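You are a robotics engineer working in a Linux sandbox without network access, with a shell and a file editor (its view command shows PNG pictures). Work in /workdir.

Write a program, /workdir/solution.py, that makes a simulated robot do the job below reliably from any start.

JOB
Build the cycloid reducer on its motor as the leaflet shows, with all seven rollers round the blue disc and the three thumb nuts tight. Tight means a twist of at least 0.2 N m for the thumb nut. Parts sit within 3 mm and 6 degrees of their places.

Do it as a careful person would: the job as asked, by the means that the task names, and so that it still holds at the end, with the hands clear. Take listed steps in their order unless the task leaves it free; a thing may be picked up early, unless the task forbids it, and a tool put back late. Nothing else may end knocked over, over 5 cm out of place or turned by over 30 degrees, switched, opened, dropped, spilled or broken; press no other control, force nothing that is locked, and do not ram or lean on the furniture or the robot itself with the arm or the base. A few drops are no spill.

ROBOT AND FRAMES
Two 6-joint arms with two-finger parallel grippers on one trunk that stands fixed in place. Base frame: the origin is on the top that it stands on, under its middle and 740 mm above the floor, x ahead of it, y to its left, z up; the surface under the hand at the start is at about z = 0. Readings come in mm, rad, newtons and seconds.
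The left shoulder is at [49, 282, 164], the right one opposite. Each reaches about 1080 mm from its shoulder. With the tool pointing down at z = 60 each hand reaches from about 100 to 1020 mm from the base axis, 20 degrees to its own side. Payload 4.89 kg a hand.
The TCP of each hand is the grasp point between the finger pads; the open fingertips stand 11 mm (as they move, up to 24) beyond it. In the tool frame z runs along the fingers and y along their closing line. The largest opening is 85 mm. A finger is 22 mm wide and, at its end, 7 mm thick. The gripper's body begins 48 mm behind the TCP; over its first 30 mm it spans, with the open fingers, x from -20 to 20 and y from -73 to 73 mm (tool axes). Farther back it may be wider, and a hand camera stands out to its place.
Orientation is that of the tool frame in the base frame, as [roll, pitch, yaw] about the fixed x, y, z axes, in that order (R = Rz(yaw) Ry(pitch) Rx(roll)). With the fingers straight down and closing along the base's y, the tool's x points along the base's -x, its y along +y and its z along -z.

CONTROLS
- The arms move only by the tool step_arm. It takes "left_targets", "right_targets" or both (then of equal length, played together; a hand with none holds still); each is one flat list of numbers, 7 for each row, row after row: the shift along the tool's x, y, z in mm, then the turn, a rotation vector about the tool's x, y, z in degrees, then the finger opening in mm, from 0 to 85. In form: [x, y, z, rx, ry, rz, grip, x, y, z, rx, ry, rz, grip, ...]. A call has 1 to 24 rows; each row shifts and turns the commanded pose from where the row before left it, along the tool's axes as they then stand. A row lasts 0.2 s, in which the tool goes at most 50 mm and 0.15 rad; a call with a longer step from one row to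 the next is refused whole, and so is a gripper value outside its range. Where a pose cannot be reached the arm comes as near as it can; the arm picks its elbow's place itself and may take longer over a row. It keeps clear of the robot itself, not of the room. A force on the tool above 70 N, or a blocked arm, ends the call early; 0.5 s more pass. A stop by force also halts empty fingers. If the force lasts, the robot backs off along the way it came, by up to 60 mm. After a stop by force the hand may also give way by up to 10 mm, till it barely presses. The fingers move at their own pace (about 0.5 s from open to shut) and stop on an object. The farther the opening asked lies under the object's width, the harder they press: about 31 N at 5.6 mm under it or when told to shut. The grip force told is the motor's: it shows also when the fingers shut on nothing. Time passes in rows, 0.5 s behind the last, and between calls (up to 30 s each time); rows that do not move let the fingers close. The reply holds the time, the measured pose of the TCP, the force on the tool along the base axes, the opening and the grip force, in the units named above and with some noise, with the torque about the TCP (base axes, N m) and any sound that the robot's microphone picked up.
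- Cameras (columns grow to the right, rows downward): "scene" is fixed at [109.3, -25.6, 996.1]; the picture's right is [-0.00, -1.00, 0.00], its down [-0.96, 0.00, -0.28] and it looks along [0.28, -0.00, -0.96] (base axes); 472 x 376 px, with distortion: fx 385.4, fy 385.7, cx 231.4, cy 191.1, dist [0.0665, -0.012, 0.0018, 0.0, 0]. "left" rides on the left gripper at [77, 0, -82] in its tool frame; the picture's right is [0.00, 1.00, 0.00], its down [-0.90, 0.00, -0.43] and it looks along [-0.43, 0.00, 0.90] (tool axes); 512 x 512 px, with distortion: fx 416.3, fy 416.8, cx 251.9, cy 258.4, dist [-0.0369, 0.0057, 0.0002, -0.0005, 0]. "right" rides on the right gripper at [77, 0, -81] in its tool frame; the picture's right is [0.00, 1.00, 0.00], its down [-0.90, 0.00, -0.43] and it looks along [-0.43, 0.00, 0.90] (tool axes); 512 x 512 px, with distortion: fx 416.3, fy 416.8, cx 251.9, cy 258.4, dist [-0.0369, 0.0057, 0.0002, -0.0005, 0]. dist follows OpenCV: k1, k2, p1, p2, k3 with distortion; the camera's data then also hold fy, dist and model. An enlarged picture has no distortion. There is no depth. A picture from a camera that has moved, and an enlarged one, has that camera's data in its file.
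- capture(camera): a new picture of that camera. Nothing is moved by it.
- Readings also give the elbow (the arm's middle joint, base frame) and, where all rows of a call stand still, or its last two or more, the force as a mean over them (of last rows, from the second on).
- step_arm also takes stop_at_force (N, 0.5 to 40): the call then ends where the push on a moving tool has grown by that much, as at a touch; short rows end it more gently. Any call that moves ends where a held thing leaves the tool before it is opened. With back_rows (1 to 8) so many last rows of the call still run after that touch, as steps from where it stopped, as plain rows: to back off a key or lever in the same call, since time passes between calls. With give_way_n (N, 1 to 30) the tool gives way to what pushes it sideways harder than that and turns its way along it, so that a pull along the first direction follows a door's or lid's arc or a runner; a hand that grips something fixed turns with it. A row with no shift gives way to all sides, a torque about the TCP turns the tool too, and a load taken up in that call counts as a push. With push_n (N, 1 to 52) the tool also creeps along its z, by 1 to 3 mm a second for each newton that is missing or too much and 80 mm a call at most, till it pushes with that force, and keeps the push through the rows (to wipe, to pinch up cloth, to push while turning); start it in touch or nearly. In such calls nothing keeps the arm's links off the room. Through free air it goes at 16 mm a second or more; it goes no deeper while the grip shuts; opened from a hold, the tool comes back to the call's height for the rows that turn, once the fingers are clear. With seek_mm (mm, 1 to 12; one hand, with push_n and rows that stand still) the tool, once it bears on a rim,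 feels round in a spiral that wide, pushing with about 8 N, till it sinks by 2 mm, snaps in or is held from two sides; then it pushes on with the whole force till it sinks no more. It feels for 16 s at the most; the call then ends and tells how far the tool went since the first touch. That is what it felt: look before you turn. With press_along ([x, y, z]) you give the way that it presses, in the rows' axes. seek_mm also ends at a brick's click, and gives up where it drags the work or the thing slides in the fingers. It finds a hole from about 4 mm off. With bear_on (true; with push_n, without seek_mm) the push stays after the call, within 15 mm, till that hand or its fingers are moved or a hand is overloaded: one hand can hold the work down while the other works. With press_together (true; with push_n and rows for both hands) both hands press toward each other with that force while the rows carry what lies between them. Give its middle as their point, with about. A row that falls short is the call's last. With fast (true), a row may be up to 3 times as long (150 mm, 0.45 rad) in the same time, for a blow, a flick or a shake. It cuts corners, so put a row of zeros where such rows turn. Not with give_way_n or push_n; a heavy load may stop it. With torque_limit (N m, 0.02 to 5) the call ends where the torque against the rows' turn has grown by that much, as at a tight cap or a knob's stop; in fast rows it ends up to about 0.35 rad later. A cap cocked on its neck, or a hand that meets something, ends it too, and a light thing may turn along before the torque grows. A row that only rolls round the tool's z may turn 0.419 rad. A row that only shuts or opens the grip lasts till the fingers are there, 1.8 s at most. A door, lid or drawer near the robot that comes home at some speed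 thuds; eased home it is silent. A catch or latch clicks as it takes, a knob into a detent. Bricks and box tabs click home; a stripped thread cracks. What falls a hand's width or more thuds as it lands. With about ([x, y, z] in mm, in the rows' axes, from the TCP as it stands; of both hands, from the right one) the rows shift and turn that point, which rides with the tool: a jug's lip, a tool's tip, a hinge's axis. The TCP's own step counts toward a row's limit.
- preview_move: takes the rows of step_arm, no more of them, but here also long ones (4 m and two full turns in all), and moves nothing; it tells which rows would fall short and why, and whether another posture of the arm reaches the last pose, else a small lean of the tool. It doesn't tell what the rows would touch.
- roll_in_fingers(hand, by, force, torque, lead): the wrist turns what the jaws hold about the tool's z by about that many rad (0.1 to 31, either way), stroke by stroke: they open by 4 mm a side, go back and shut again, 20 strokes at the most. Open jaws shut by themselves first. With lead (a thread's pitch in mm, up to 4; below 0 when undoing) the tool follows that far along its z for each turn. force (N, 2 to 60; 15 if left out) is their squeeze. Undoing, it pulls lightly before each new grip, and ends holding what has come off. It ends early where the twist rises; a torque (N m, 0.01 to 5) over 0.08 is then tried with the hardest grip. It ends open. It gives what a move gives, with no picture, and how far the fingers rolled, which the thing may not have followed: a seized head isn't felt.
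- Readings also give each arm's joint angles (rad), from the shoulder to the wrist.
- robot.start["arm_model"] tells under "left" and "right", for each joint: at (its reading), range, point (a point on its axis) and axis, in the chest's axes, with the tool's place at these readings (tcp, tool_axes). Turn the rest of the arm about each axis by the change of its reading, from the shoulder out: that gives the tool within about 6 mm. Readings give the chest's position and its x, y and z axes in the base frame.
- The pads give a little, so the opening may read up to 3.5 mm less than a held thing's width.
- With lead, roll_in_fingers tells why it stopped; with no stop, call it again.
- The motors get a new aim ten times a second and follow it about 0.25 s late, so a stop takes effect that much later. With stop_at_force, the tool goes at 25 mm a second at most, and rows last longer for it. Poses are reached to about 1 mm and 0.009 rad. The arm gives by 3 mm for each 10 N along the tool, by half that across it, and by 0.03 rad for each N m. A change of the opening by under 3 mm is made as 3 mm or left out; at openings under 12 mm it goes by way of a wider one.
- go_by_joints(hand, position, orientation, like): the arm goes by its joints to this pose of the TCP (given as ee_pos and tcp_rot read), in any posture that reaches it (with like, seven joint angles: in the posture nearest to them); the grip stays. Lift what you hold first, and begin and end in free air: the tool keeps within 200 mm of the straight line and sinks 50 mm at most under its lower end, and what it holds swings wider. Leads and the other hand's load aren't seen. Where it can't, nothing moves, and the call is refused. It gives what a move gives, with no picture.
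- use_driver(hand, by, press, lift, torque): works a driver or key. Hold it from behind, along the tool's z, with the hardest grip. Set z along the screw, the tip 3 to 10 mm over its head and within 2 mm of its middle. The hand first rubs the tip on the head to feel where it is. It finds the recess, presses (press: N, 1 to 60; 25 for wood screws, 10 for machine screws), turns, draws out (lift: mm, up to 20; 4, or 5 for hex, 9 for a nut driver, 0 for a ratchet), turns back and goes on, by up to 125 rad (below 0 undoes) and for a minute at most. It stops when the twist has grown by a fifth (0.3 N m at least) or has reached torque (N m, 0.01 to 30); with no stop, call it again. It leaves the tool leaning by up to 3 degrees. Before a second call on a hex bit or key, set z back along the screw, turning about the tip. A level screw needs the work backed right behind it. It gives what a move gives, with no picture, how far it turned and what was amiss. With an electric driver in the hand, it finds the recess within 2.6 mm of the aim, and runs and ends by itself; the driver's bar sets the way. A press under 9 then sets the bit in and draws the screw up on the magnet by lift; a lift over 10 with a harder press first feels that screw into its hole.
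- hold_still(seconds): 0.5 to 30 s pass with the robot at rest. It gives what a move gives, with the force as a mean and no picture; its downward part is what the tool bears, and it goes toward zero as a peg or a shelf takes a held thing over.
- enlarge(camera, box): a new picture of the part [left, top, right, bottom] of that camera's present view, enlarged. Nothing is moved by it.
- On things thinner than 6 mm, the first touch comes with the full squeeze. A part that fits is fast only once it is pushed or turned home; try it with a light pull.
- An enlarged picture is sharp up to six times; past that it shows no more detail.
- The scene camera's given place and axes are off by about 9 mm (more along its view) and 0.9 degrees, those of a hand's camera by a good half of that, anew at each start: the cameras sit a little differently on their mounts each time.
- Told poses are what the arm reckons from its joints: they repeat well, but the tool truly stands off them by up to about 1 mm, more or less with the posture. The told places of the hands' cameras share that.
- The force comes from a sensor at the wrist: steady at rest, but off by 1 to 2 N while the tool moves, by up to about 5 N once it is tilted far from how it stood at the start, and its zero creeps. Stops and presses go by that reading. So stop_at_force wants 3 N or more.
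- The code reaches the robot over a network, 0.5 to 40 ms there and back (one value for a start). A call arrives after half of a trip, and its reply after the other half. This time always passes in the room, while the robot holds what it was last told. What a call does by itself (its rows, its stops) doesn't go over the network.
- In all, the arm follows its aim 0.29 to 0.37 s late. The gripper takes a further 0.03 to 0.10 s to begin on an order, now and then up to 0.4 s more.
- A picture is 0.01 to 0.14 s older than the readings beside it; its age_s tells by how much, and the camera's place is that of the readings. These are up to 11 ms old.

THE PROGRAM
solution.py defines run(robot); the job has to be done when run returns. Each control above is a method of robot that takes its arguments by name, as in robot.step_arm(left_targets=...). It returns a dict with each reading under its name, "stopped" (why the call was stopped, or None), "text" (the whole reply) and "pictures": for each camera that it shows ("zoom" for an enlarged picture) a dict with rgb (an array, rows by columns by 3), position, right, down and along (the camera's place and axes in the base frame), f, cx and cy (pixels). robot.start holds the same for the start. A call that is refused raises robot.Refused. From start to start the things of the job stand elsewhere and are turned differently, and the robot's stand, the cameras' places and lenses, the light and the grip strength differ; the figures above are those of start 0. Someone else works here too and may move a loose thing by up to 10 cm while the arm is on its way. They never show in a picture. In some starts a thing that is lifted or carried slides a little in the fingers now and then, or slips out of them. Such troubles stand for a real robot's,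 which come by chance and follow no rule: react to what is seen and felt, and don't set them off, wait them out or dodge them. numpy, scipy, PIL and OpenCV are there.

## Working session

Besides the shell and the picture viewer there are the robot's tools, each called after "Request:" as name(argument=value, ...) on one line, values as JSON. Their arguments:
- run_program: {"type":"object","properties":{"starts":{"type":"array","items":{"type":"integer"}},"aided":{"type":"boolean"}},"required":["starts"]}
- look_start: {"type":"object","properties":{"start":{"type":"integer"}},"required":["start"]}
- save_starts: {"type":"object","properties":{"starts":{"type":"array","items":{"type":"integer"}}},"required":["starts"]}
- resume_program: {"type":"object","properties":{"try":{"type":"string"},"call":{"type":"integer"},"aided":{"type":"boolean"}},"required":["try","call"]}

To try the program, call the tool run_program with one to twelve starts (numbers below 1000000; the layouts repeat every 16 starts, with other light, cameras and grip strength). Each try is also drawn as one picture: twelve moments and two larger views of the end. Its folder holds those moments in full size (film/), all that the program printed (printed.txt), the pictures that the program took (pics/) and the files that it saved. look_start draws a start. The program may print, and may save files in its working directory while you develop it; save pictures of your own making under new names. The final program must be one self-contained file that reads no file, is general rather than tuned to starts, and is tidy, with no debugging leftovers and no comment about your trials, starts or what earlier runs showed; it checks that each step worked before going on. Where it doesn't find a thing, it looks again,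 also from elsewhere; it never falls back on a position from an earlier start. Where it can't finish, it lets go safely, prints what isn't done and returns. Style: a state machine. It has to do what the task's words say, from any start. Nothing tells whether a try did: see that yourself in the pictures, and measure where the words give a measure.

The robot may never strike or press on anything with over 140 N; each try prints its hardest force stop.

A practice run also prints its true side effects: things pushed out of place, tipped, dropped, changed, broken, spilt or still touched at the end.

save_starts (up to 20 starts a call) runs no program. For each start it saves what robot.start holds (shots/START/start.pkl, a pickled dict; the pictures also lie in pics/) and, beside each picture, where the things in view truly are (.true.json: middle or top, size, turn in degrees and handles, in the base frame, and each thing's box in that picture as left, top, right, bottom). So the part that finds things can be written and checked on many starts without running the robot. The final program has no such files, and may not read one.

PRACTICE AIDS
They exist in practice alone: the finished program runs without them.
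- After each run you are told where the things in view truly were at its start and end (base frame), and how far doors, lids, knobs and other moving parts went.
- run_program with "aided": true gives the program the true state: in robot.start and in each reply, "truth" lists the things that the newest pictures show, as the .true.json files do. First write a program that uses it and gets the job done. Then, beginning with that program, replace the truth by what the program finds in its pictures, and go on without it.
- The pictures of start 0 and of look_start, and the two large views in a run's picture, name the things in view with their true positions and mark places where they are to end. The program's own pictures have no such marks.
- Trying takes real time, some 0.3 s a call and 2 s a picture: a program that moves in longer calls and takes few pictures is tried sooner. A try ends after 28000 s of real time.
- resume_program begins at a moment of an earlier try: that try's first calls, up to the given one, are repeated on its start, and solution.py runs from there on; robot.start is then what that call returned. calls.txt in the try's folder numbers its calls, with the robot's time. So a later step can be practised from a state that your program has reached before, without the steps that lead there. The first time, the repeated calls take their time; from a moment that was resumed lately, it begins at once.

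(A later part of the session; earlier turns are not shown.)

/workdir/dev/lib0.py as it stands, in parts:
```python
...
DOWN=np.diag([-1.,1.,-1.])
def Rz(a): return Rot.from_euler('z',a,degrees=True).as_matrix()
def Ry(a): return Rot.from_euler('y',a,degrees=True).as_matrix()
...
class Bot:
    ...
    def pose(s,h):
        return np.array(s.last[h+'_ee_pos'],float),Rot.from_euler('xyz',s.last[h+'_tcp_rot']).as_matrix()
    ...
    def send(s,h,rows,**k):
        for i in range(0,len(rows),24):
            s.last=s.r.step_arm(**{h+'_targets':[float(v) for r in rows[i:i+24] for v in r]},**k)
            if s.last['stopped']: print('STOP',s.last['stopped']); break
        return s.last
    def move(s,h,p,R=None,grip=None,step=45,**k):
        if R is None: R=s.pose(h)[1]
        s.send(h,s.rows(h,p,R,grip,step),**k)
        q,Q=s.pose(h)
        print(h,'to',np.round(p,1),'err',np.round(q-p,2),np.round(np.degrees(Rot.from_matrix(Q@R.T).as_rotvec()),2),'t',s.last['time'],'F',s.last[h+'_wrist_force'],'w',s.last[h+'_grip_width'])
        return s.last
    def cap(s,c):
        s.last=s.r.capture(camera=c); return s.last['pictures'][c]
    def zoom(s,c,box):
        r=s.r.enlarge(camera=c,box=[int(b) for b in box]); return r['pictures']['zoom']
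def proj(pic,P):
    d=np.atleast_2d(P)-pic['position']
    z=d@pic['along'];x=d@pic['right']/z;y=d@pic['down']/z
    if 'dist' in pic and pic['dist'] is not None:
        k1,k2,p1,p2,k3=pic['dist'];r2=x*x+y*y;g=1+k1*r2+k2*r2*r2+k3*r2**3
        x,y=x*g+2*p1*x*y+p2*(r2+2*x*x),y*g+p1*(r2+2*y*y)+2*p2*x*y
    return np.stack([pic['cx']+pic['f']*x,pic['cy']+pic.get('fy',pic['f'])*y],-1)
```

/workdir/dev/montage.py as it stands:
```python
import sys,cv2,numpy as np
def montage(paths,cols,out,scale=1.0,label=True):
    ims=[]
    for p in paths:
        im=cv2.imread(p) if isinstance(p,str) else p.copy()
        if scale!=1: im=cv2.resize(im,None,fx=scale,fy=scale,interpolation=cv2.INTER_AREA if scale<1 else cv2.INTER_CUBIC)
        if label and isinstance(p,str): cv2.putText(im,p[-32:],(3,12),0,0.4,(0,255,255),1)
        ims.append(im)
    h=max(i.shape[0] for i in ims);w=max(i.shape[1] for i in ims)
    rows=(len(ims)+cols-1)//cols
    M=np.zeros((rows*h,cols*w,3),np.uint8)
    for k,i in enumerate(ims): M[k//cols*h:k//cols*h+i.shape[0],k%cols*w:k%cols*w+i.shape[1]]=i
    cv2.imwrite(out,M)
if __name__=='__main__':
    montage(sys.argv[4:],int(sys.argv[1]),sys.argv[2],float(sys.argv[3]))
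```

View /workdir/dev/m1.png

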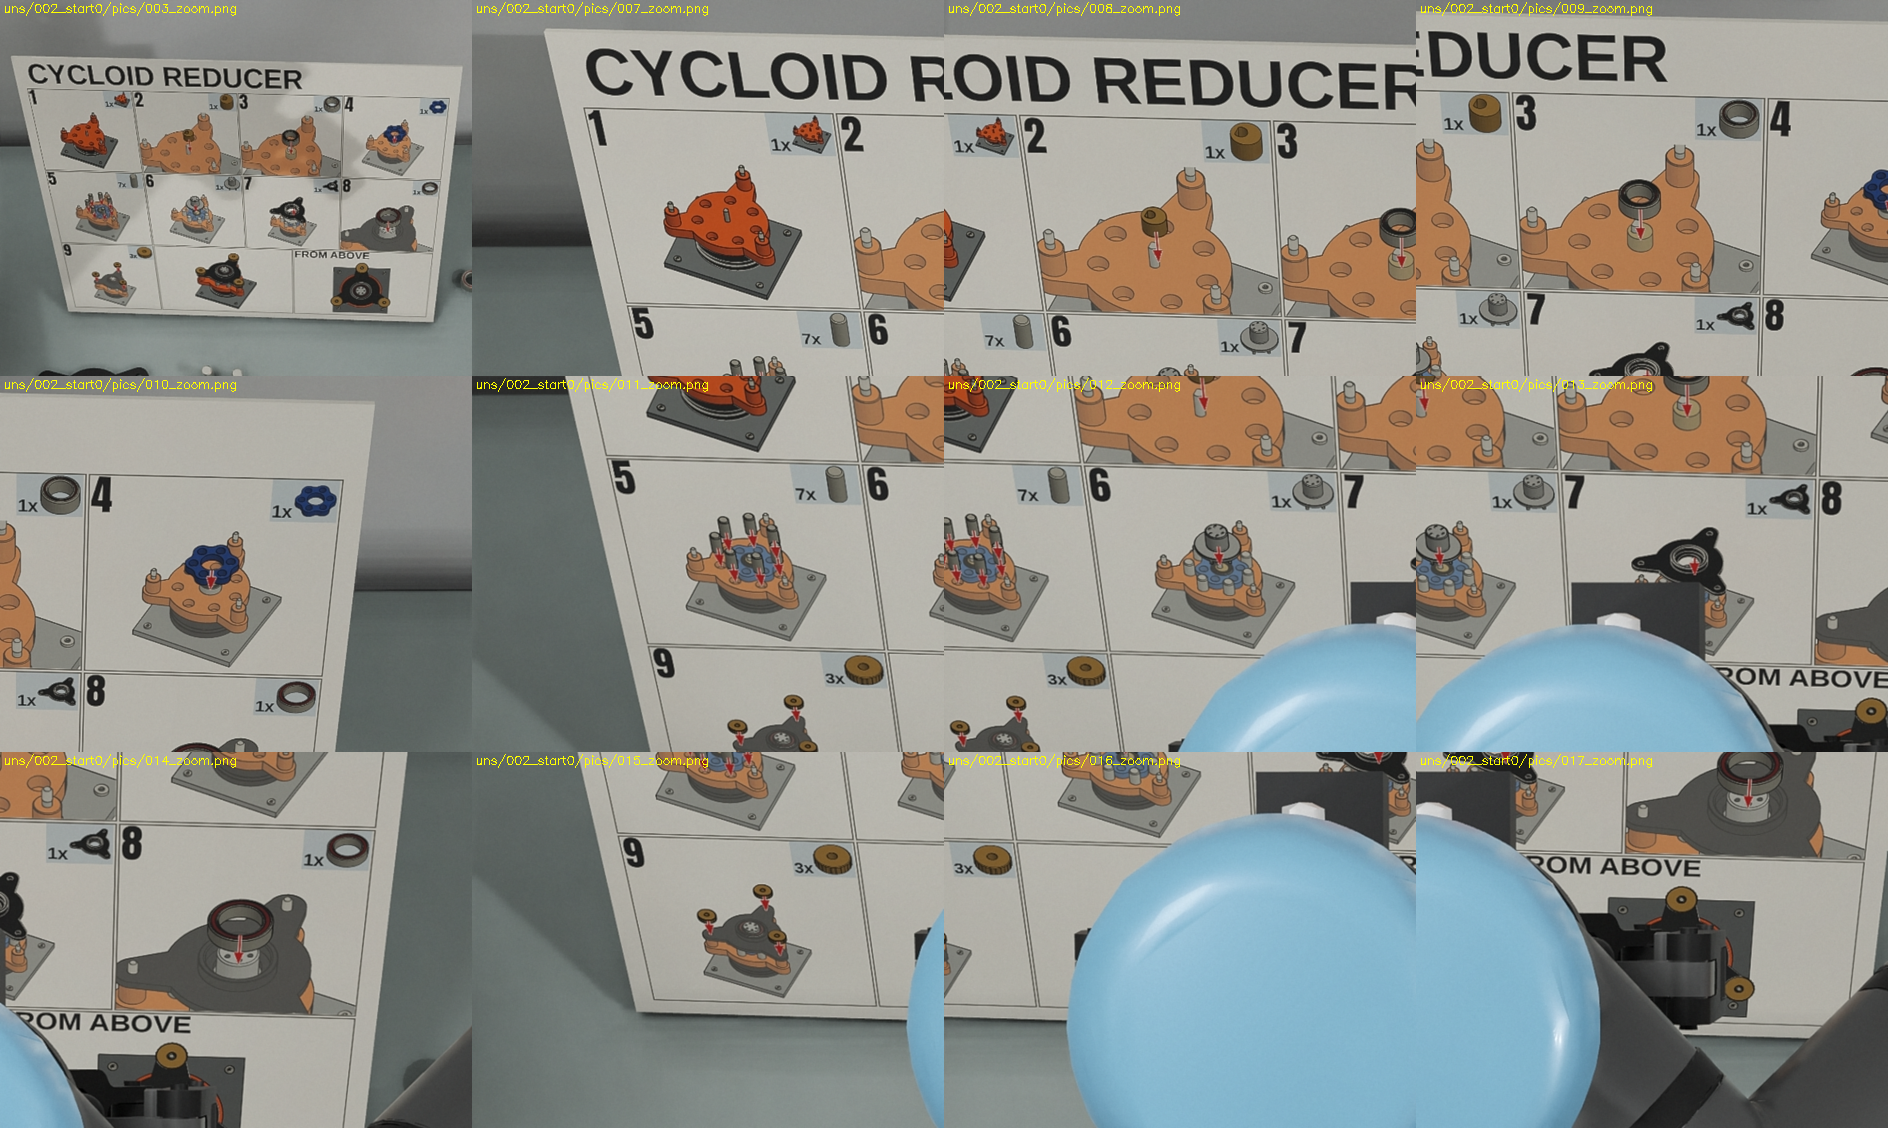

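```bash
cd /workdir; cat >> dev/lib0.py <<'E'
CAM=np.array([77.,0,-81.5]); TILT=25.4
def view_pose(P,dist,yaw=0,lean=0):
    "tool pose with the camera looking at P from dist; lean=0 is straight down, TILT is tool straight down"
    R=Rz(yaw)@Ry(TILT-lean)@DOWN
    along=R@np.array([-np.sin(np.radians(TILT)),0,np.cos(np.radians(TILT))])
    return np.array(P,float)-along*dist-R@CAM,R
def zoom_at(b,h,pic,P,mm):
    u,v=proj(pic,P)[0]; r=max(43,pic['f']*mm/np.linalg.norm(np.array(P)-pic['position'])/2)
    return b.zoom(h,[max(0,u-r),max(0,v-r),min(512,u+r),min(512,v+r)])
def save(name,pic):
    cv2.imwrite(name+'.png',pic['rgb'][...,::-1]); pickle.dump(pic,open(name+'.pkl','wb'))
E
cat dev/lib0.py > solution.py; cat >> solution.py <<'E'
def run(robot):
    b=Bot(robot)
    b.move('left',[450,420,350],DOWN)
    b.move('right',[450,-250,380],DOWN)
    def shot(h,name,P,mm,dist,yaw,lean):
        p,R=view_pose(P,dist,yaw,lean)
        q=b.pose(h)[0]
        b.move(h,[q[0],q[1],max(q[2],170)])
        b.move(h,[p[0],p[1],max(p[2],170)],R)
        b.move(h,p,R)
        pic=b.cap(h); save(name+'_full',pic); save(name,zoom_at(b,h,pic,P,mm))
        return pic
    pic=shot('right','hous_top',[301,-78,55],150,230,0,0)
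    save('shaft_top',zoom_at(b,'right',pic,[301,-78,60],20))
    pic=shot('right','hous_obl',[301,-78,55],150,230,0,40)
    save('shaft_obl',zoom_at(b,'right',pic,[301,-78,60],20))
    pic=shot('right','hous_obl2',[301,-78,55],150,230,90,65)
    save('shaft_obl2',zoom_at(b,'right',pic,[301,-78,60],20))
    for name,P,mm in [('disc',[403,-321,5],70),('obear',[297,-319,6],50),('nut',[351,-188,7],35),('cbear',[555,-180,6],35)]:
        shot('right',name+'_top',P,mm,170,0,0)
        shot('right',name+'_obl',P,mm,200,0,50)
    for name,P,mm in [('flange',[116,-118,20],65)]:
        shot('right',name+'_top',P,mm,190,180-20,0)
        shot('right',name+'_obl',P,mm,220,180-20,65)
    for name,P,mm in [('cam',[92,-222,6],25)]:
        shot('right',name+'_top',P,mm,190,180-20,0)
        shot('right',name+'_obl',P,mm,220,180-20,45)
    b.move('right',[350,-300,300],Rz(80)@DOWN)
    for name,P,mm in [('cover',[392,250,8],140),('roller',[262,292,15],45)]:
        shot('left',name+'_top',P,mm,190,0,0)
        shot('left',name+'_obl',P,mm,220,0,50)
E
```

```text
(no output)
```

Request:
run_program(starts=[0], aided=true)

```text
start 0: the program crashed; ended at 7 s after 8 calls; force stops 0; side effects: none; picture: runs/003_start0/film.png
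truly, at the start (base frame, mm): reducer housing middle [301.0, -78.0, 46.0], turned 9.0 degrees; eccentric cam middle [92.0, -222.0, 6.0], turned -167.0 degrees; cam bearing middle [555.0, -180.0, 6.0], turned 137.0 degrees; lobed disc middle [403.0, -321.0, 5.0], turned 45.0 degrees; steel roller middle [143.0, 79.0, 15.0], turned 6.0 degrees; steel roller middle [438.0, 120.0, 15.0], turned 156.0 degrees; steel roller middle [220.0, 309.0, 15.0], turned 96.0 degrees; steel roller middle [262.0, 292.0, 15.0], turned 43.0 degrees; steel roller middle [400.0, 89.0, 15.0], turned 2.0 degrees; steel roller middle [434.0, 86.0, 15.0], turned 95.0 degrees; steel roller middle [385.0, 49.0, 15.0], turned -180.0 degrees; output flange middle [116.0, -118.0, 20.0], turned -6.0 degrees; reducer cover middle [392.0, 250.0, 8.0], turned 92.0 degrees; output bearing middle [297.0, -319.0, 6.0], turned 86.0 degrees; thumb nut middle [186.0, -129.0, 7.0], turned -178.0 degrees; thumb nut middle [351.0, -188.0, 7.0], turned -45.0 degrees
truly, at the end (base frame, mm): reducer housing middle [301.0, -78.0, 46.0], turned 9.0 degrees; eccentric cam middle [92.0, -222.0, 6.0], turned -167.0 degrees; lobed disc middle [403.0, -321.0, 5.0], turned 45.0 degrees; steel roller middle [143.0, 79.0, 15.0], turned 6.0 degrees; steel roller middle [438.0, 120.0, 15.0], turned 156.0 degrees; steel roller middle [220.0, 309.0, 15.0], turned 96.0 degrees; steel roller middle [262.0, 292.0, 15.0], turned 43.0 degrees; steel roller middle [400.0, 89.0, 15.0], turned 2.0 degrees; steel roller middle [434.0, 86.0, 15.0], turned 95.0 degrees; steel roller middle [385.0, 49.0, 15.0], turned -180.0 degrees; output flange middle [116.0, -118.0, 20.0], turned -6.0 degrees; reducer cover middle [392.0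, 250.0, 8.0], turned 92.0 degrees; output bearing middle [297.0, -319.0, 6.0], turned 86.0 degrees; thumb nut middle [186.0, -129.0, 7.0], turned -178.0 degrees; thumb nut middle [351.0, -188.0, 7.0], turned -45.0 degrees; thumb nut middle [327.0, 134.0, 7.0], turned 19.0 degrees
left to [450 420 350] err [-0.4 -0.5  0.1] [-0.21 -0.11 -0.09] t 1.7 F [-0.1, -0.5, 0.1] w 85.0
right to [ 450 -250  380] err [-0.5 -0.1 -0.3] [ 0.09 -0.11 -0.02] t 3.4 F [0.3, 0.6, -0.4] w 85.0
right to [ 449.5 -250.1  379.7] err [ 0.2  0.1 -0.2] [-0.06  0.23 -0.01] t 4.3 F [0.5, 0.5, -0.5] w 85.0
right to [335.6 -78.  178.4] err [-0.2   0.3  -0.35] [-0.02 -0.19 -0.02] t 6.5 F [-0.4, 0.1, 1.4] w 85.0
right to [335.6 -78.  178.4] err [0.4  0.3  0.75] [-0.08 -0.19  0.01] t 7.4 F [-0.2, -0.1, 1.2] w 85.0
Traceback (most recent call last):
  File "solution.py", line 69, in run
    pic=shot('right','hous_obl',[301,-78,55],150,230,0,40)
  File "solution.py", line 61, in shot
    q=b.pose(h)[0]
      ~~~~~~^^^
  File "solution.py", line 11, in pose
    return np.array(s.last[h+'_ee_pos'],float),Rot.from_euler('xyz',s.last[h+'_tcp_rot']).as_matrix()
                    ~~~~~~^^^^^^^^^^^^^
KeyError: 'right_ee_pos'
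```

```bash
cd /workdir; sed -i "s/s.last=s.r.capture(camera=c); return s.last\['pictures'\]\[c\]/s.capr=s.r.capture(camera=c); return s.capr['pictures'][c]/" dev/lib0.py solution.py
```

```text
(no output)
```

Request:
run_program(starts=[0], aided=true)

```text
start 0: the program ran to its end; ended at 94 s after 101 calls; force stops 0; side effects: none; picture: runs/004_start0/film.png
truly, at the start (base frame, mm): reducer housing middle [301.0, -78.0, 46.0], turned 9.0 degrees; eccentric cam middle [92.0, -222.0, 6.0], turned -167.0 degrees; cam bearing middle [555.0, -180.0, 6.0], turned 137.0 degrees; lobed disc middle [403.0, -321.0, 5.0], turned 45.0 degrees; steel roller middle [143.0, 79.0, 15.0], turned 6.0 degrees; steel roller middle [438.0, 120.0, 15.0], turned 156.0 degrees; steel roller middle [220.0, 309.0, 15.0], turned 96.0 degrees; steel roller middle [262.0, 292.0, 15.0], turned 43.0 degrees; steel roller middle [400.0, 89.0, 15.0], turned 2.0 degrees; steel roller middle [434.0, 86.0, 15.0], turned 95.0 degrees; steel roller middle [385.0, 49.0, 15.0], turned -180.0 degrees; output flange middle [116.0, -118.0, 20.0], turned -6.0 degrees; reducer cover middle [392.0, 250.0, 8.0], turned 92.0 degrees; output bearing middle [297.0, -319.0, 6.0], turned 86.0 degrees; thumb nut middle [186.0, -129.0, 7.0], turned -178.0 degrees; thumb nut middle [351.0, -188.0, 7.0], turned -45.0 degrees
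truly, at the end (base frame, mm): reducer housing middle [301.0, -78.0, 46.0], turned 9.0 degrees; eccentric cam middle [92.0, -222.0, 6.0], turned -167.0 degrees; cam bearing middle [555.0, -180.0, 6.0], turned 137.0 degrees; lobed disc middle [403.0, -321.0, 5.0], turned 45.0 degrees; steel roller middle [143.0, 79.0, 15.0], turned 6.0 degrees; steel roller middle [438.0, 120.0, 15.0], turned 156.0 degrees; steel roller middle [220.0, 309.0, 15.0], turned 96.0 degrees; steel roller middle [262.0, 292.0, 15.0], turned 43.0 degrees; steel roller middle [400.0, 89.0, 15.0], turned 2.0 degrees; steel roller middle [434.0, 86.0, 15.0], turned 95.0 degrees; steel roller middle [385.0, 49.0, 15.0], turned -180.0 degrees; output flange middle [116.0, -118.0, 20.0], turned -6.0 degrees; reducer cover middle [392.0, 250.0, 8.0], turned 92.0 degrees; output bearing middle [297.0, -319.0, 6.0], turned 86.0 degrees; thumb nut middle [186.0, -129.0, 7.0], turned -178.0 degrees; thumb nut middle [351.0, -188.0, 7.0], turned -45.0 degrees
  170. ] err [-0.39 -1.63 -0.8 ] [ 0.14 -0.15  0.26] t 59.3 F [0.7, -0.2, -0.6] w 85.0
right to [  83.5 -106.2  103.4] err [-0.19 -0.43 -0.45] [-0.11 -0.06  0.08] t 60.4 F [1.0, 0.3, 0.0] w 85.0
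right to [  83.3 -106.6  170. ] err [-0.2 -0.2 -0.3] [0.23 0.16 0.08] t 61.6 F [1.1, 0.3, -0.3] w 85.0
right to [ 198.8 -148.1  170. ] err [0.71 0.13 0.6 ] [ 0.02  0.11 -0.15] t 64.2 F [-0.8, 0.8, 0.7] w 85.0
right to [ 198.8 -148.1   99.3] err [-0.19 -0.57  0.44] [ 0.01  0.23 -0.11] t 65.3 F [-0.8, 1.4, 0.7] w 85.0
right to [ 198.6 -148.7  170. ] err [-0.9  0.6 -0.9] [-0.02 -0.3  -0.13] t 66.5 F [-0.3, 0.6, 1.3] w 85.0
right to [  59.5 -210.2  170. ] err [ 0.81 -0.33  0.6 ] [-0.21 -0.03  0.37] t 69.0 F [0.8, -1.1, -1.2] w 85.0
right to [  59.5 -210.2   89.4] err [-0.09 -0.23  0.65] [-0.21 -0.03 -0.31] t 70.1 F [0.6, -0.8, -1.1] w 85.0
right to [  59.4 -210.4  170. ] err [ 0.  -0.3 -0.8] [0.22 0.16 0.07] t 71.3 F [0.5, -0.2, -0.4] w 85.0
right to [ 144.3 -241.   170. ] err [-29.73  11.15   0.  ] [ -5.15 -14.41  -0.02] t 73.0 F [-0.4, -0.3, -0.1] w 85.0
right to [ 144.3 -241.   110.6] err [-29.73  11.05  59.38] [ -5.17 -14.46  -0.02] t 73.9 F [-0.3, -0.3, -0.3] w 85.0
right to [ 350 -300  300] err [ 0.  -0.3  0.5] [ 0.11 -0.05  0.02] t 76.6 F [0.2, 0.2, -0.1] w 85.0
left to [449.9 419.5 350.2] err [ 0.   0.  -0.1] [0. 0. 0.] t 77.5 F [0.3, -0.6, -0.3] w 85.0
left to [426.6 250.  170. ] err [-0.2 -0.4  0.8] [-0.08 -0.08 -0.17] t 79.5 F [-0.2, -0.1, 1.8] w 85.0
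left to [426.6 250.   91.4] err [ 0.5   0.2  -0.45] [-0.08  0.1  -0.17] t 80.6 F [-0.3, 0.0, 2.5] w 85.0
left to [427.1 250.2 170. ] err [-0.1  0.   0.3] [-0.   -0.29  0.  ] t 81.7 F [-0.2, -0.4, 1.1] w 85.0
left to [327.4 250.  170. ] err [ 0.09 -0.2   0.4 ] [0.02 0.02 0.1 ] t 84.0 F [0.6, 0.0, -1.4] w 85.0
left to [327.4 250.  107.4] err [-1.21 -0.5  -0.06] [-0.03  0.19  0.08] t 85.1 F [0.1, 0.1, -1.4] w 85.0
left to [326.2 249.5 170. ] err [0.7 0.1 0.3] [ 0.   -0.11 -0.  ] t 86.3 F [0.1, 0.4, -2.4] w 85.0
left to [296.6 292.  170. ] err [ 0.2  0.3 -0.6] [ 0.03 -0.02  0.08] t 88.4 F [-0.1, -0.4, 2.0] w 85.0
left to [296.6 292.   98.4] err [-0.5  -0.5   0.15] [0.08 0.21 0.05] t 89.5 F [-0.3, 0.5, 1.9] w 85.0
left to [296.1 291.5 170. ] err [0.4 0.3 0. ] [ 0.  -0.4  0. ] t 90.7 F [-0.1, 0.1, 1.6] w 85.0
left to [197.4 292.  170. ] err [23.59  0.2   0.7 ] [-0.1  12.11  0.06] t 92.6 F [0.7, 0.0, -0.9] w 85.0
left to [197.4 292.  114.4] err [23.69  0.2  56.14] [-0.21 12.22  0.03] t 93.5 F [0.5, -0.1, -0.8] w 85.0
```

```bash
cd /workdir; ls . runs/004_start0; cd runs/004_start0; python3 ../../dev/montage.py 3 ../../dev/m1.png 1.2 hous_top.png hous_obl.png hous_obl2.png shaft_top.png shaft_obl.png shaft_obl2.png;  python3 ../../dev/montage.py 4 ../../dev/m2.png 0.9 {disc,obear,nut,cbear,flange,cam,cover,roller}_{top,obl}.png
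```

```text
.:
dev
pics
runs
shots
solution.py
start0

runs/004_start0:
calls.txt
cam_obl.pkl
cam_obl.png
cam_obl_full.pkl
cam_obl_full.png
cam_top.pkl
cam_top.png
cam_top_full.pkl
cam_top_full.png
cbear_obl.pkl
cbear_obl.png
cbear_obl_full.pkl
cbear_obl_full.png
cbear_top.pkl
cbear_top.png
cbear_top_full.pkl
cbear_top_full.png
cover_obl.pkl
cover_obl.png
cover_obl_full.pkl
cover_obl_full.png
cover_top.pkl
cover_top.png
cover_top_full.pkl
cover_top_full.png
disc_obl.pkl
disc_obl.png
disc_obl_full.pkl
disc_obl_full.png
disc_top.pkl
disc_top.png
disc_top_full.pkl
disc_top_full.png
film
film.png
flange_obl.pkl
flange_obl.png
flange_obl_full.pkl
flange_obl_full.png
flange_top.pkl
flange_top.png
flange_top_full.pkl
flange_top_full.png
hous_obl.pkl
hous_obl.png
hous_obl2.pkl
hous_obl2.png
hous_obl2_full.pkl
hous_obl2_full.png
hous_obl_full.pkl
hous_obl_full.png
hous_top.pkl
hous_top.png
hous_top_full.pkl
hous_top_full.png
nut_obl.pkl
nut_obl.png
nut_obl_full.pkl
nut_obl_full.png
nut_top.pkl
nut_top.png
nut_top_full.pkl
nut_top_full.png
obear_obl.pkl
obear_obl.png
obear_obl_full.pkl
obear_obl_full.png
obear_top.pkl
obear_top.png
obear_top_full.pkl
obear_top_full.png
pics
printed.txt
roller_obl.pkl
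roller_obl.png
roller_obl_full.pkl
roller_obl_full.png
roller_top.pkl
roller_top.png
roller_top_full.pkl
roller_top_full.png
shaft_obl.pkl
shaft_obl.png
shaft_obl2.pkl
shaft_obl2.png
shaft_top.pkl
shaft_top.png
solution.py
```

View /workdir/dev/m1.png

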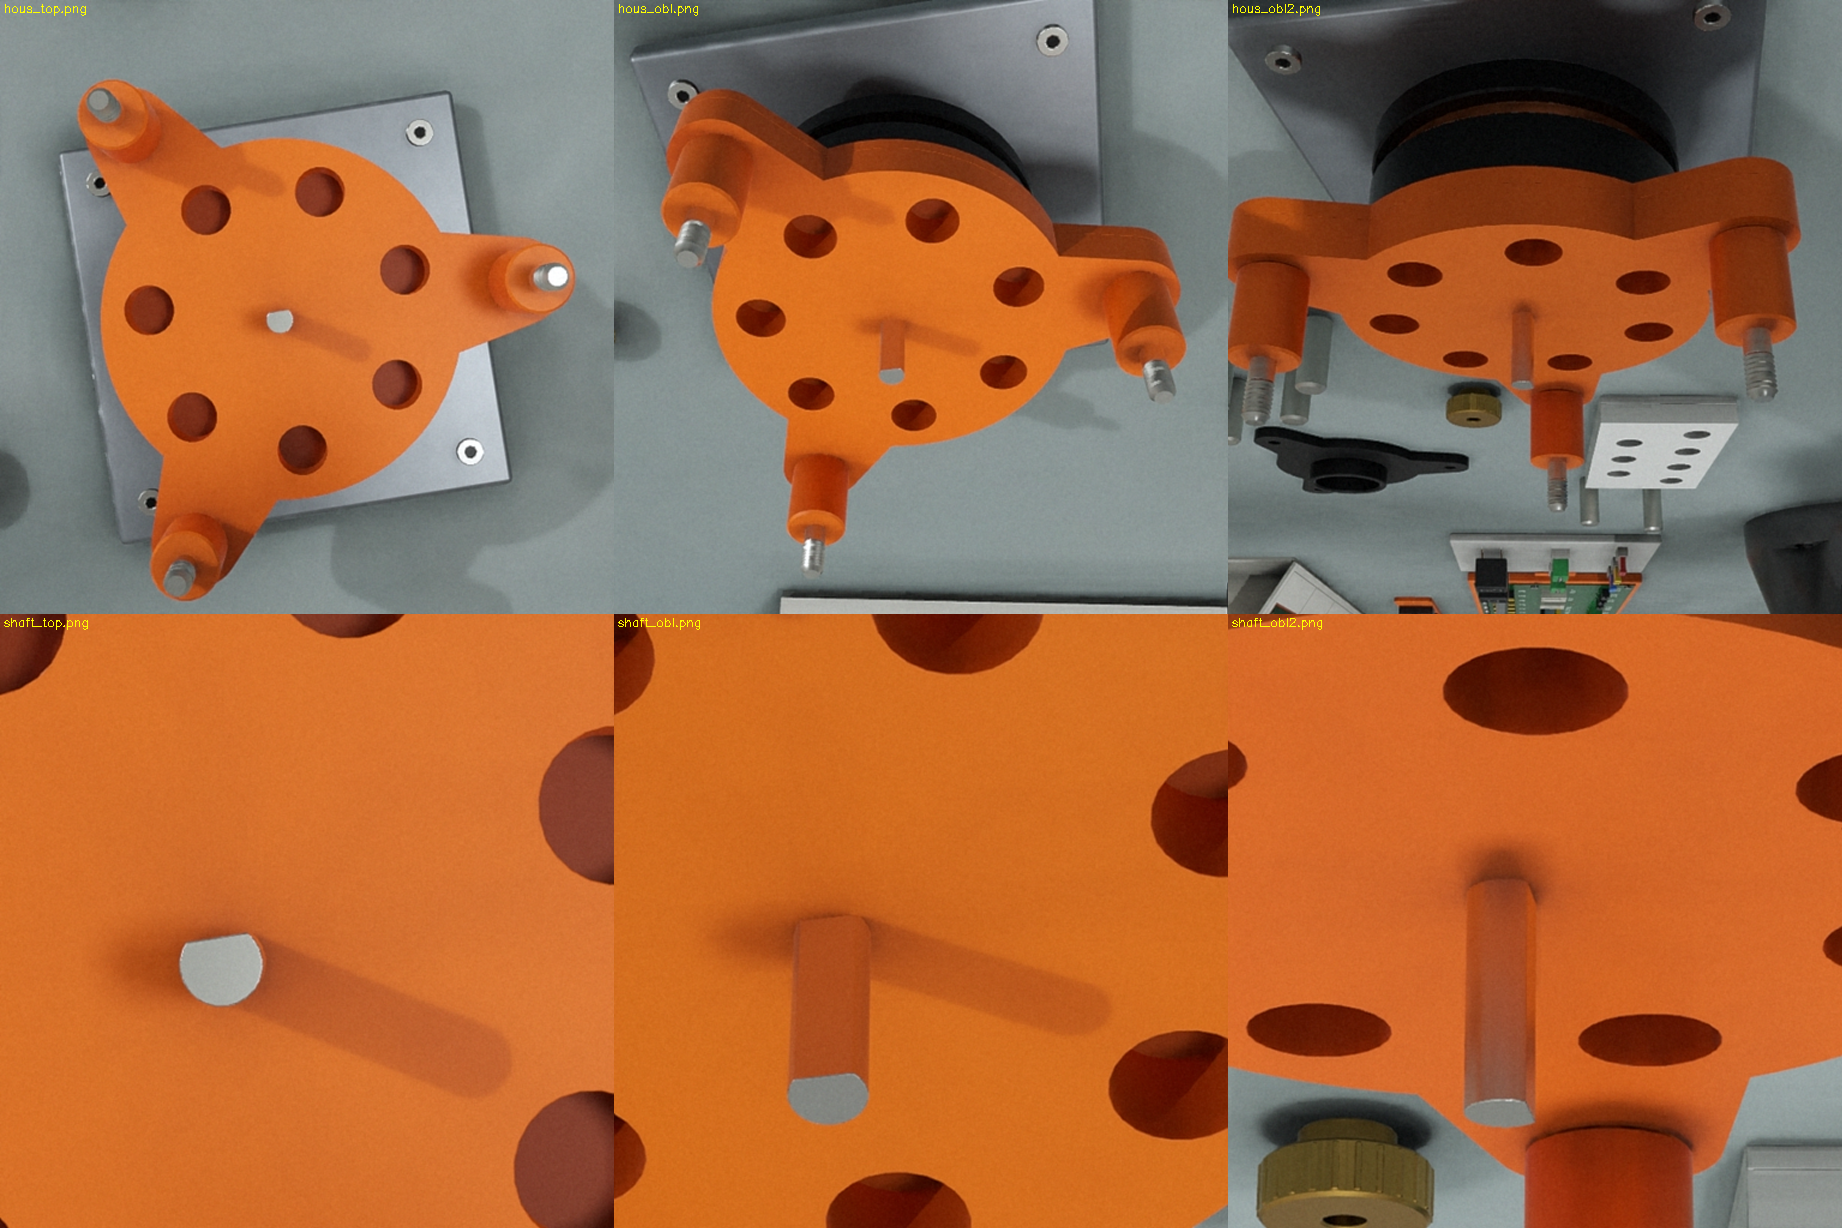

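View /workdir/dev/m2.png

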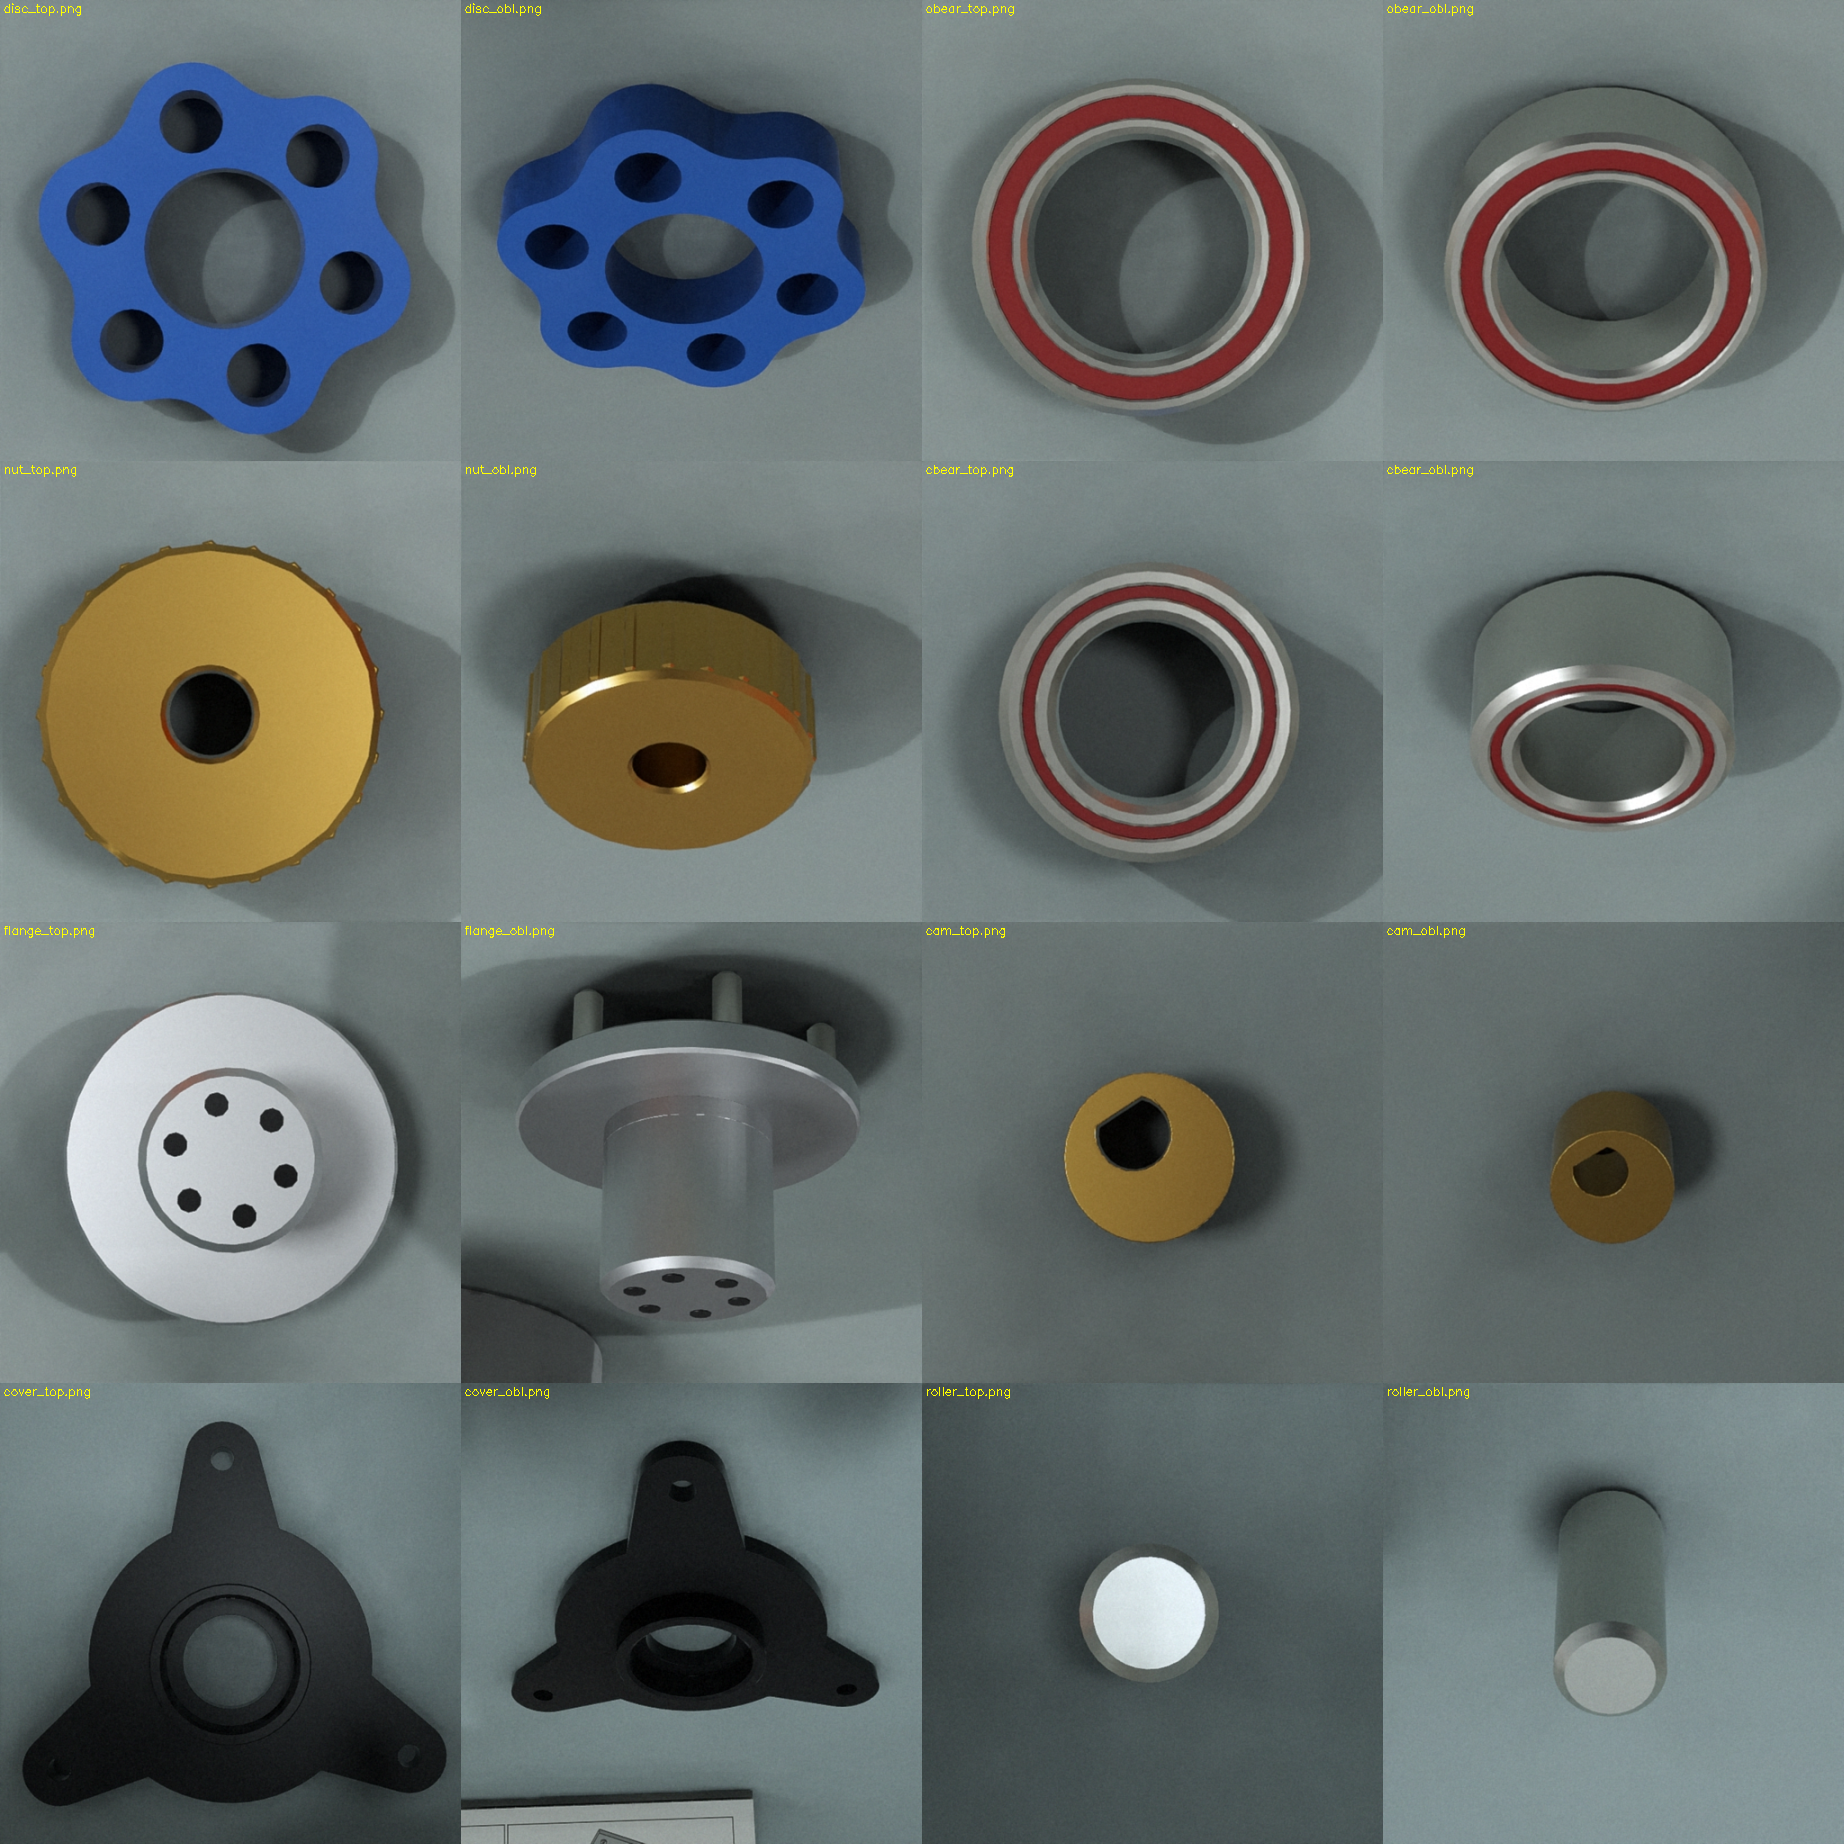

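```bash
cd /workdir; cat dev/lib0.py > solution.py; cat >> solution.py <<'E'
def run(robot):
    b=Bot(robot); h='right'
    b.move('left',[450,420,350],DOWN)
    b.move(h,[400,-200,200],DOWN)
    b.move(h,[420,-150,100],DOWN)
    def show(tag):
        p,R=b.pose(h); print(tag,p,np.round(np.degrees(Rot.from_matrix(R@DOWN.T).as_rotvec()),2),b.last['time'],b.last[h+'_wrist_force'],b.last[h+'_grip_width'],b.last['stopped'])
    for i in range(2):
        b.last=robot.hold_still(seconds=0.5); show('hold')
    for d in ([0,0,0],[.2,0,0],[.2,0,0],[.2,0,0],[.2,0,0],[.2,0,0],[-.2,0,0],[-.2,0,0],[-.2,0,0],[-.2,0,0],[-.2,0,0],[0,.3,0],[0,.3,0],[0,.3,0],[0,-.3,0],[0,-.3,0],[0,-.3,0],[0,0,1],[0,0,1],[0,0,1],[0,0,5],[0,0,5],[0,0,-5],[0,0,-5],[0,0,20],[0,0,-20],[0,0,20],[0,0,-20]):
        b.send(h,[d+[0,0,0,85]]); show(d)
    for w in (85,60,40,25,12,0):
        b.move(h,[440,-200,40],DOWN,grip=w)
        b.send(h,[[0,0,0,0,0,0,w]]*3)
        b.send(h,[[0,0,2,0,0,0,w]]*20,stop_at_force=4); show(('touch',w))
        b.last=robot.hold_still(seconds=0.5); show('hold')
        if w in (85,25,0): save('fing%d'%w,b.cap(h))
    print(b.last['text'])
    b.move(h,[420,-150,200],DOWN,grip=85)
    views=[]
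    for yaw,lean,dist in [(0,0,200),(0,TILT,200),(0,45,200),(60,TILT,200),(60,0,200),(120,TILT,200),(170,TILT,200),(170,0,200),(90,50,200),(0,TILT,260),(-60,TILT,200),(-60,50,200),(-120,TILT,200),(-120,0,200)]:
        p,R=view_pose([301,-78,55],dist,yaw,lean)
        if yaw==-60 and lean==TILT or yaw==0 and dist==260: pass
        b.move(h,p,R)
        pic=b.cap(h); z=zoom_at(b,h,pic,[301,-78,60],150)
        views.append(dict(full=pic,zoom=z,pose=b.pose(h),q=b.last[h+'_joint angles']))
    pickle.dump(views,open('views.pkl','wb'))
    b.move(h,[350,-200,250],DOWN)
    b.move(h,[350,-200,250],Rz(90)@DOWN)
    p,R=view_pose([0,0,150],450,130,55); b.move(h,p,R); save('mast1',b.cap(h))
    p,R=view_pose([0,0,150],450,170,55); b.move(h,p,R); save('mast2',b.cap(h))
E
```

```text
(no output)
```

Request:
run_program(starts=[0])

```text
start 0: the program ran to its end; ended at 115 s after 109 calls; force stops 0; side effects: none; picture: runs/005_start0/film.png
truly, at the start (base frame, mm): reducer housing middle [301.0, -78.0, 46.0], turned 9.0 degrees; eccentric cam middle [92.0, -222.0, 6.0], turned -167.0 degrees; cam bearing middle [555.0, -180.0, 6.0], turned 137.0 degrees; lobed disc middle [403.0, -321.0, 5.0], turned 45.0 degrees; steel roller middle [143.0, 79.0, 15.0], turned 6.0 degrees; steel roller middle [438.0, 120.0, 15.0], turned 156.0 degrees; steel roller middle [220.0, 309.0, 15.0], turned 96.0 degrees; steel roller middle [262.0, 292.0, 15.0], turned 43.0 degrees; steel roller middle [400.0, 89.0, 15.0], turned 2.0 degrees; steel roller middle [434.0, 86.0, 15.0], turned 95.0 degrees; steel roller middle [385.0, 49.0, 15.0], turned -180.0 degrees; output flange middle [116.0, -118.0, 20.0], turned -6.0 degrees; reducer cover middle [392.0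, 250.0, 8.0], turned 92.0 degrees; output bearing middle [297.0, -319.0, 6.0], turned 86.0 degrees; thumb nut middle [186.0, -129.0, 7.0], turned -178.0 degrees; thumb nut middle [351.0, -188.0, 7.0], turned -45.0 degrees
truly, at the end (base frame, mm): reducer housing middle [301.0, -78.0, 46.0], turned 9.0 degrees; eccentric cam middle [92.0, -222.0, 6.0], turned -167.0 degrees; lobed disc middle [403.0, -321.0, 5.0], turned 45.0 degrees; steel roller middle [143.0, 79.0, 15.0], turned 6.0 degrees; steel roller middle [438.0, 120.0, 15.0], turned 156.0 degrees; steel roller middle [220.0, 309.0, 15.0], turned 96.0 degrees; steel roller middle [262.0, 292.0, 15.0], turned 43.0 degrees; steel roller middle [400.0, 89.0, 15.0], turned 2.0 degrees; steel roller middle [434.0, 86.0, 15.0], turned 95.0 degrees; steel roller middle [385.0, 49.0, 15.0], turned -180.0 degrees; output flange middle [116.0, -118.0, 20.0], turned -6.0 degrees; reducer cover middle [392.0, 250.0, 8.0], turned 92.0 degrees; output bearing middle [297.0, -319.0, 6.0], turned 86.0 degrees; thumb nut middle [186.0, -129.0, 7.0], turned -178.0 degrees; thumb nut middle [351.0, -188.0, 7.0], turned -45.0 degrees; thumb nut middle [327.0, 134.0, 7.0], turned 19.0 degrees
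813, 1.515, 1.571, -0.351]
left_elbow: [-55.0, 371.0, 570.0]
right_ee_pos: [439.9, -199.8, 23.9]
right_tcp_rot: [-3.141, -0.002, -3.142]
right_wrist_force: [-0.6, -0.6, 0.8]
right_mean force: [-0.66, -0.56, 0.71]
right_ft_torque: [0.08, -0.09, -0.01]
right_grip_width: 0.0
right_finger_force: 23.6
right_joint angles: [0.215, 0.201, 0.0, 2.302, 2.499, 1.571, 0.215]
right_elbow: [140.8, -395.0, 581.1]
chest position: [-0.1, 0.1, 164.1]
chest axes: [[1.0, 0.0, 0.0], [0.0, 1.0, 0.0], [0.0, 0.0, 1.0]]
right to [ 420 -150  200] err [-1.8 -1.2 -0.3] [-0.03  0.   -0.02] t 75.1 F [0.1, -0.2, 0.5] w 84.6
right to [335.6 -78.  148.4] err [0.4  0.3  0.55] [ 0.29 -0.3   0.07] t 76.8 F [0.1, -0.1, 0.6] w 84.6
right to [292.2 -78.  154.2] err [ 0.29 -0.6  -0.37] [0.03 0.17 0.21] t 78.4 F [0.9, -0.5, -0.1] w 84.6
right to [259.5 -78.  145.5] err [-0.26  0.    0.03] [-0.19 -0.28 -0.16] t 79.7 F [0.8, -0.2, -0.9] w 84.6
right to [296.6 -85.6 154.2] err [-0.31  0.61 -0.47] [0.22 0.38 0.08] t 82.1 F [-0.2, -1.5, 0.1] w 84.6
right to [318.3 -48.  148.4] err [ 0.   -0.66  0.75] [-0.18 -0.35  0.09] t 83.6 F [-0.3, -1.0, 1.2] w 84.6
right to [305.4 -85.6 154.2] err [-0.29 -0.09 -0.77] [0.15 0.19 0.13] t 86.2 F [0.6, 0.0, 0.6] w 84.6
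right to [309.7 -79.5 154.2] err [0.95 0.03 0.23] [-0.16  0.26 -0.31] t 88.3 F [0.0, -0.6, -0.4] w 84.6
right to [266.9 -72.  148.4] err [-0.13  0.09  0.15] [ 0.38 -0.4   0.01] t 89.8 F [1.6, -0.5, -0.7] w 84.6
right to [ 301.  -127.3  141.5] err [-0.9  -0.23 -0.61] [-0.19  0.34  0.14] t 93.0 F [-0.2, 0.6, -0.7] w 84.6
right to [266.5 -78.  208.4] err [-0.08 -0.1   0.03] [-0.09 -0.29 -0.21] t 96.1 F [1.2, -1.0, -0.3] w 84.6
right to [296.6 -70.4 154.2] err [0.39 0.49 0.13] [-0.25  0.43  0.09] t 98.5 F [0.1, -0.3, -0.2] w 84.6
right to [276.4 -35.3 141.5] err [-0.06  0.33 -0.51] [ 0.49 -0.24  0.01] t 100.0 F [0.9, -1.1, -0.4] w 84.6
right to [305.4 -70.4 154.2] err [0.41 0.09 0.23] [-0.51 -0.08 -0.01] t 102.6 F [0.2, 0.1, -0.6] w 84.6
right to [ 283.7 -108.   148.4] err [-0.1   0.16  0.55] [0.12 0.02 0.03] t 104.1 F [0.2, 0.0, -0.9] w 84.6
right to [ 350 -200  250] err [-0.3 -0.5 -1.2] [ 0.09 -0.11  0.02] t 108.1 F [0.3, -0.7, 0.1] w 84.6
right to [ 350 -200  250] err [-0.3 -0.5  0.6] [ 0.29  0.21 -0.07] t 111.2 F [0.5, -1.3, -1.2] w 84.6
right to [ 168.  -200.3  375.3] err [-0.03  0.95 -0.88] [-0.35 -0.53 -0.01] t 113.3 F [-1.2, 0.8, -0.7] w 84.6
right to [257.4 -45.4 375.3] err [-1.24  0.19 -0.58] [-0.2   0.46  0.19] t 115.0 F [-0.6, 0.1, 0.3] w 84.6
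```

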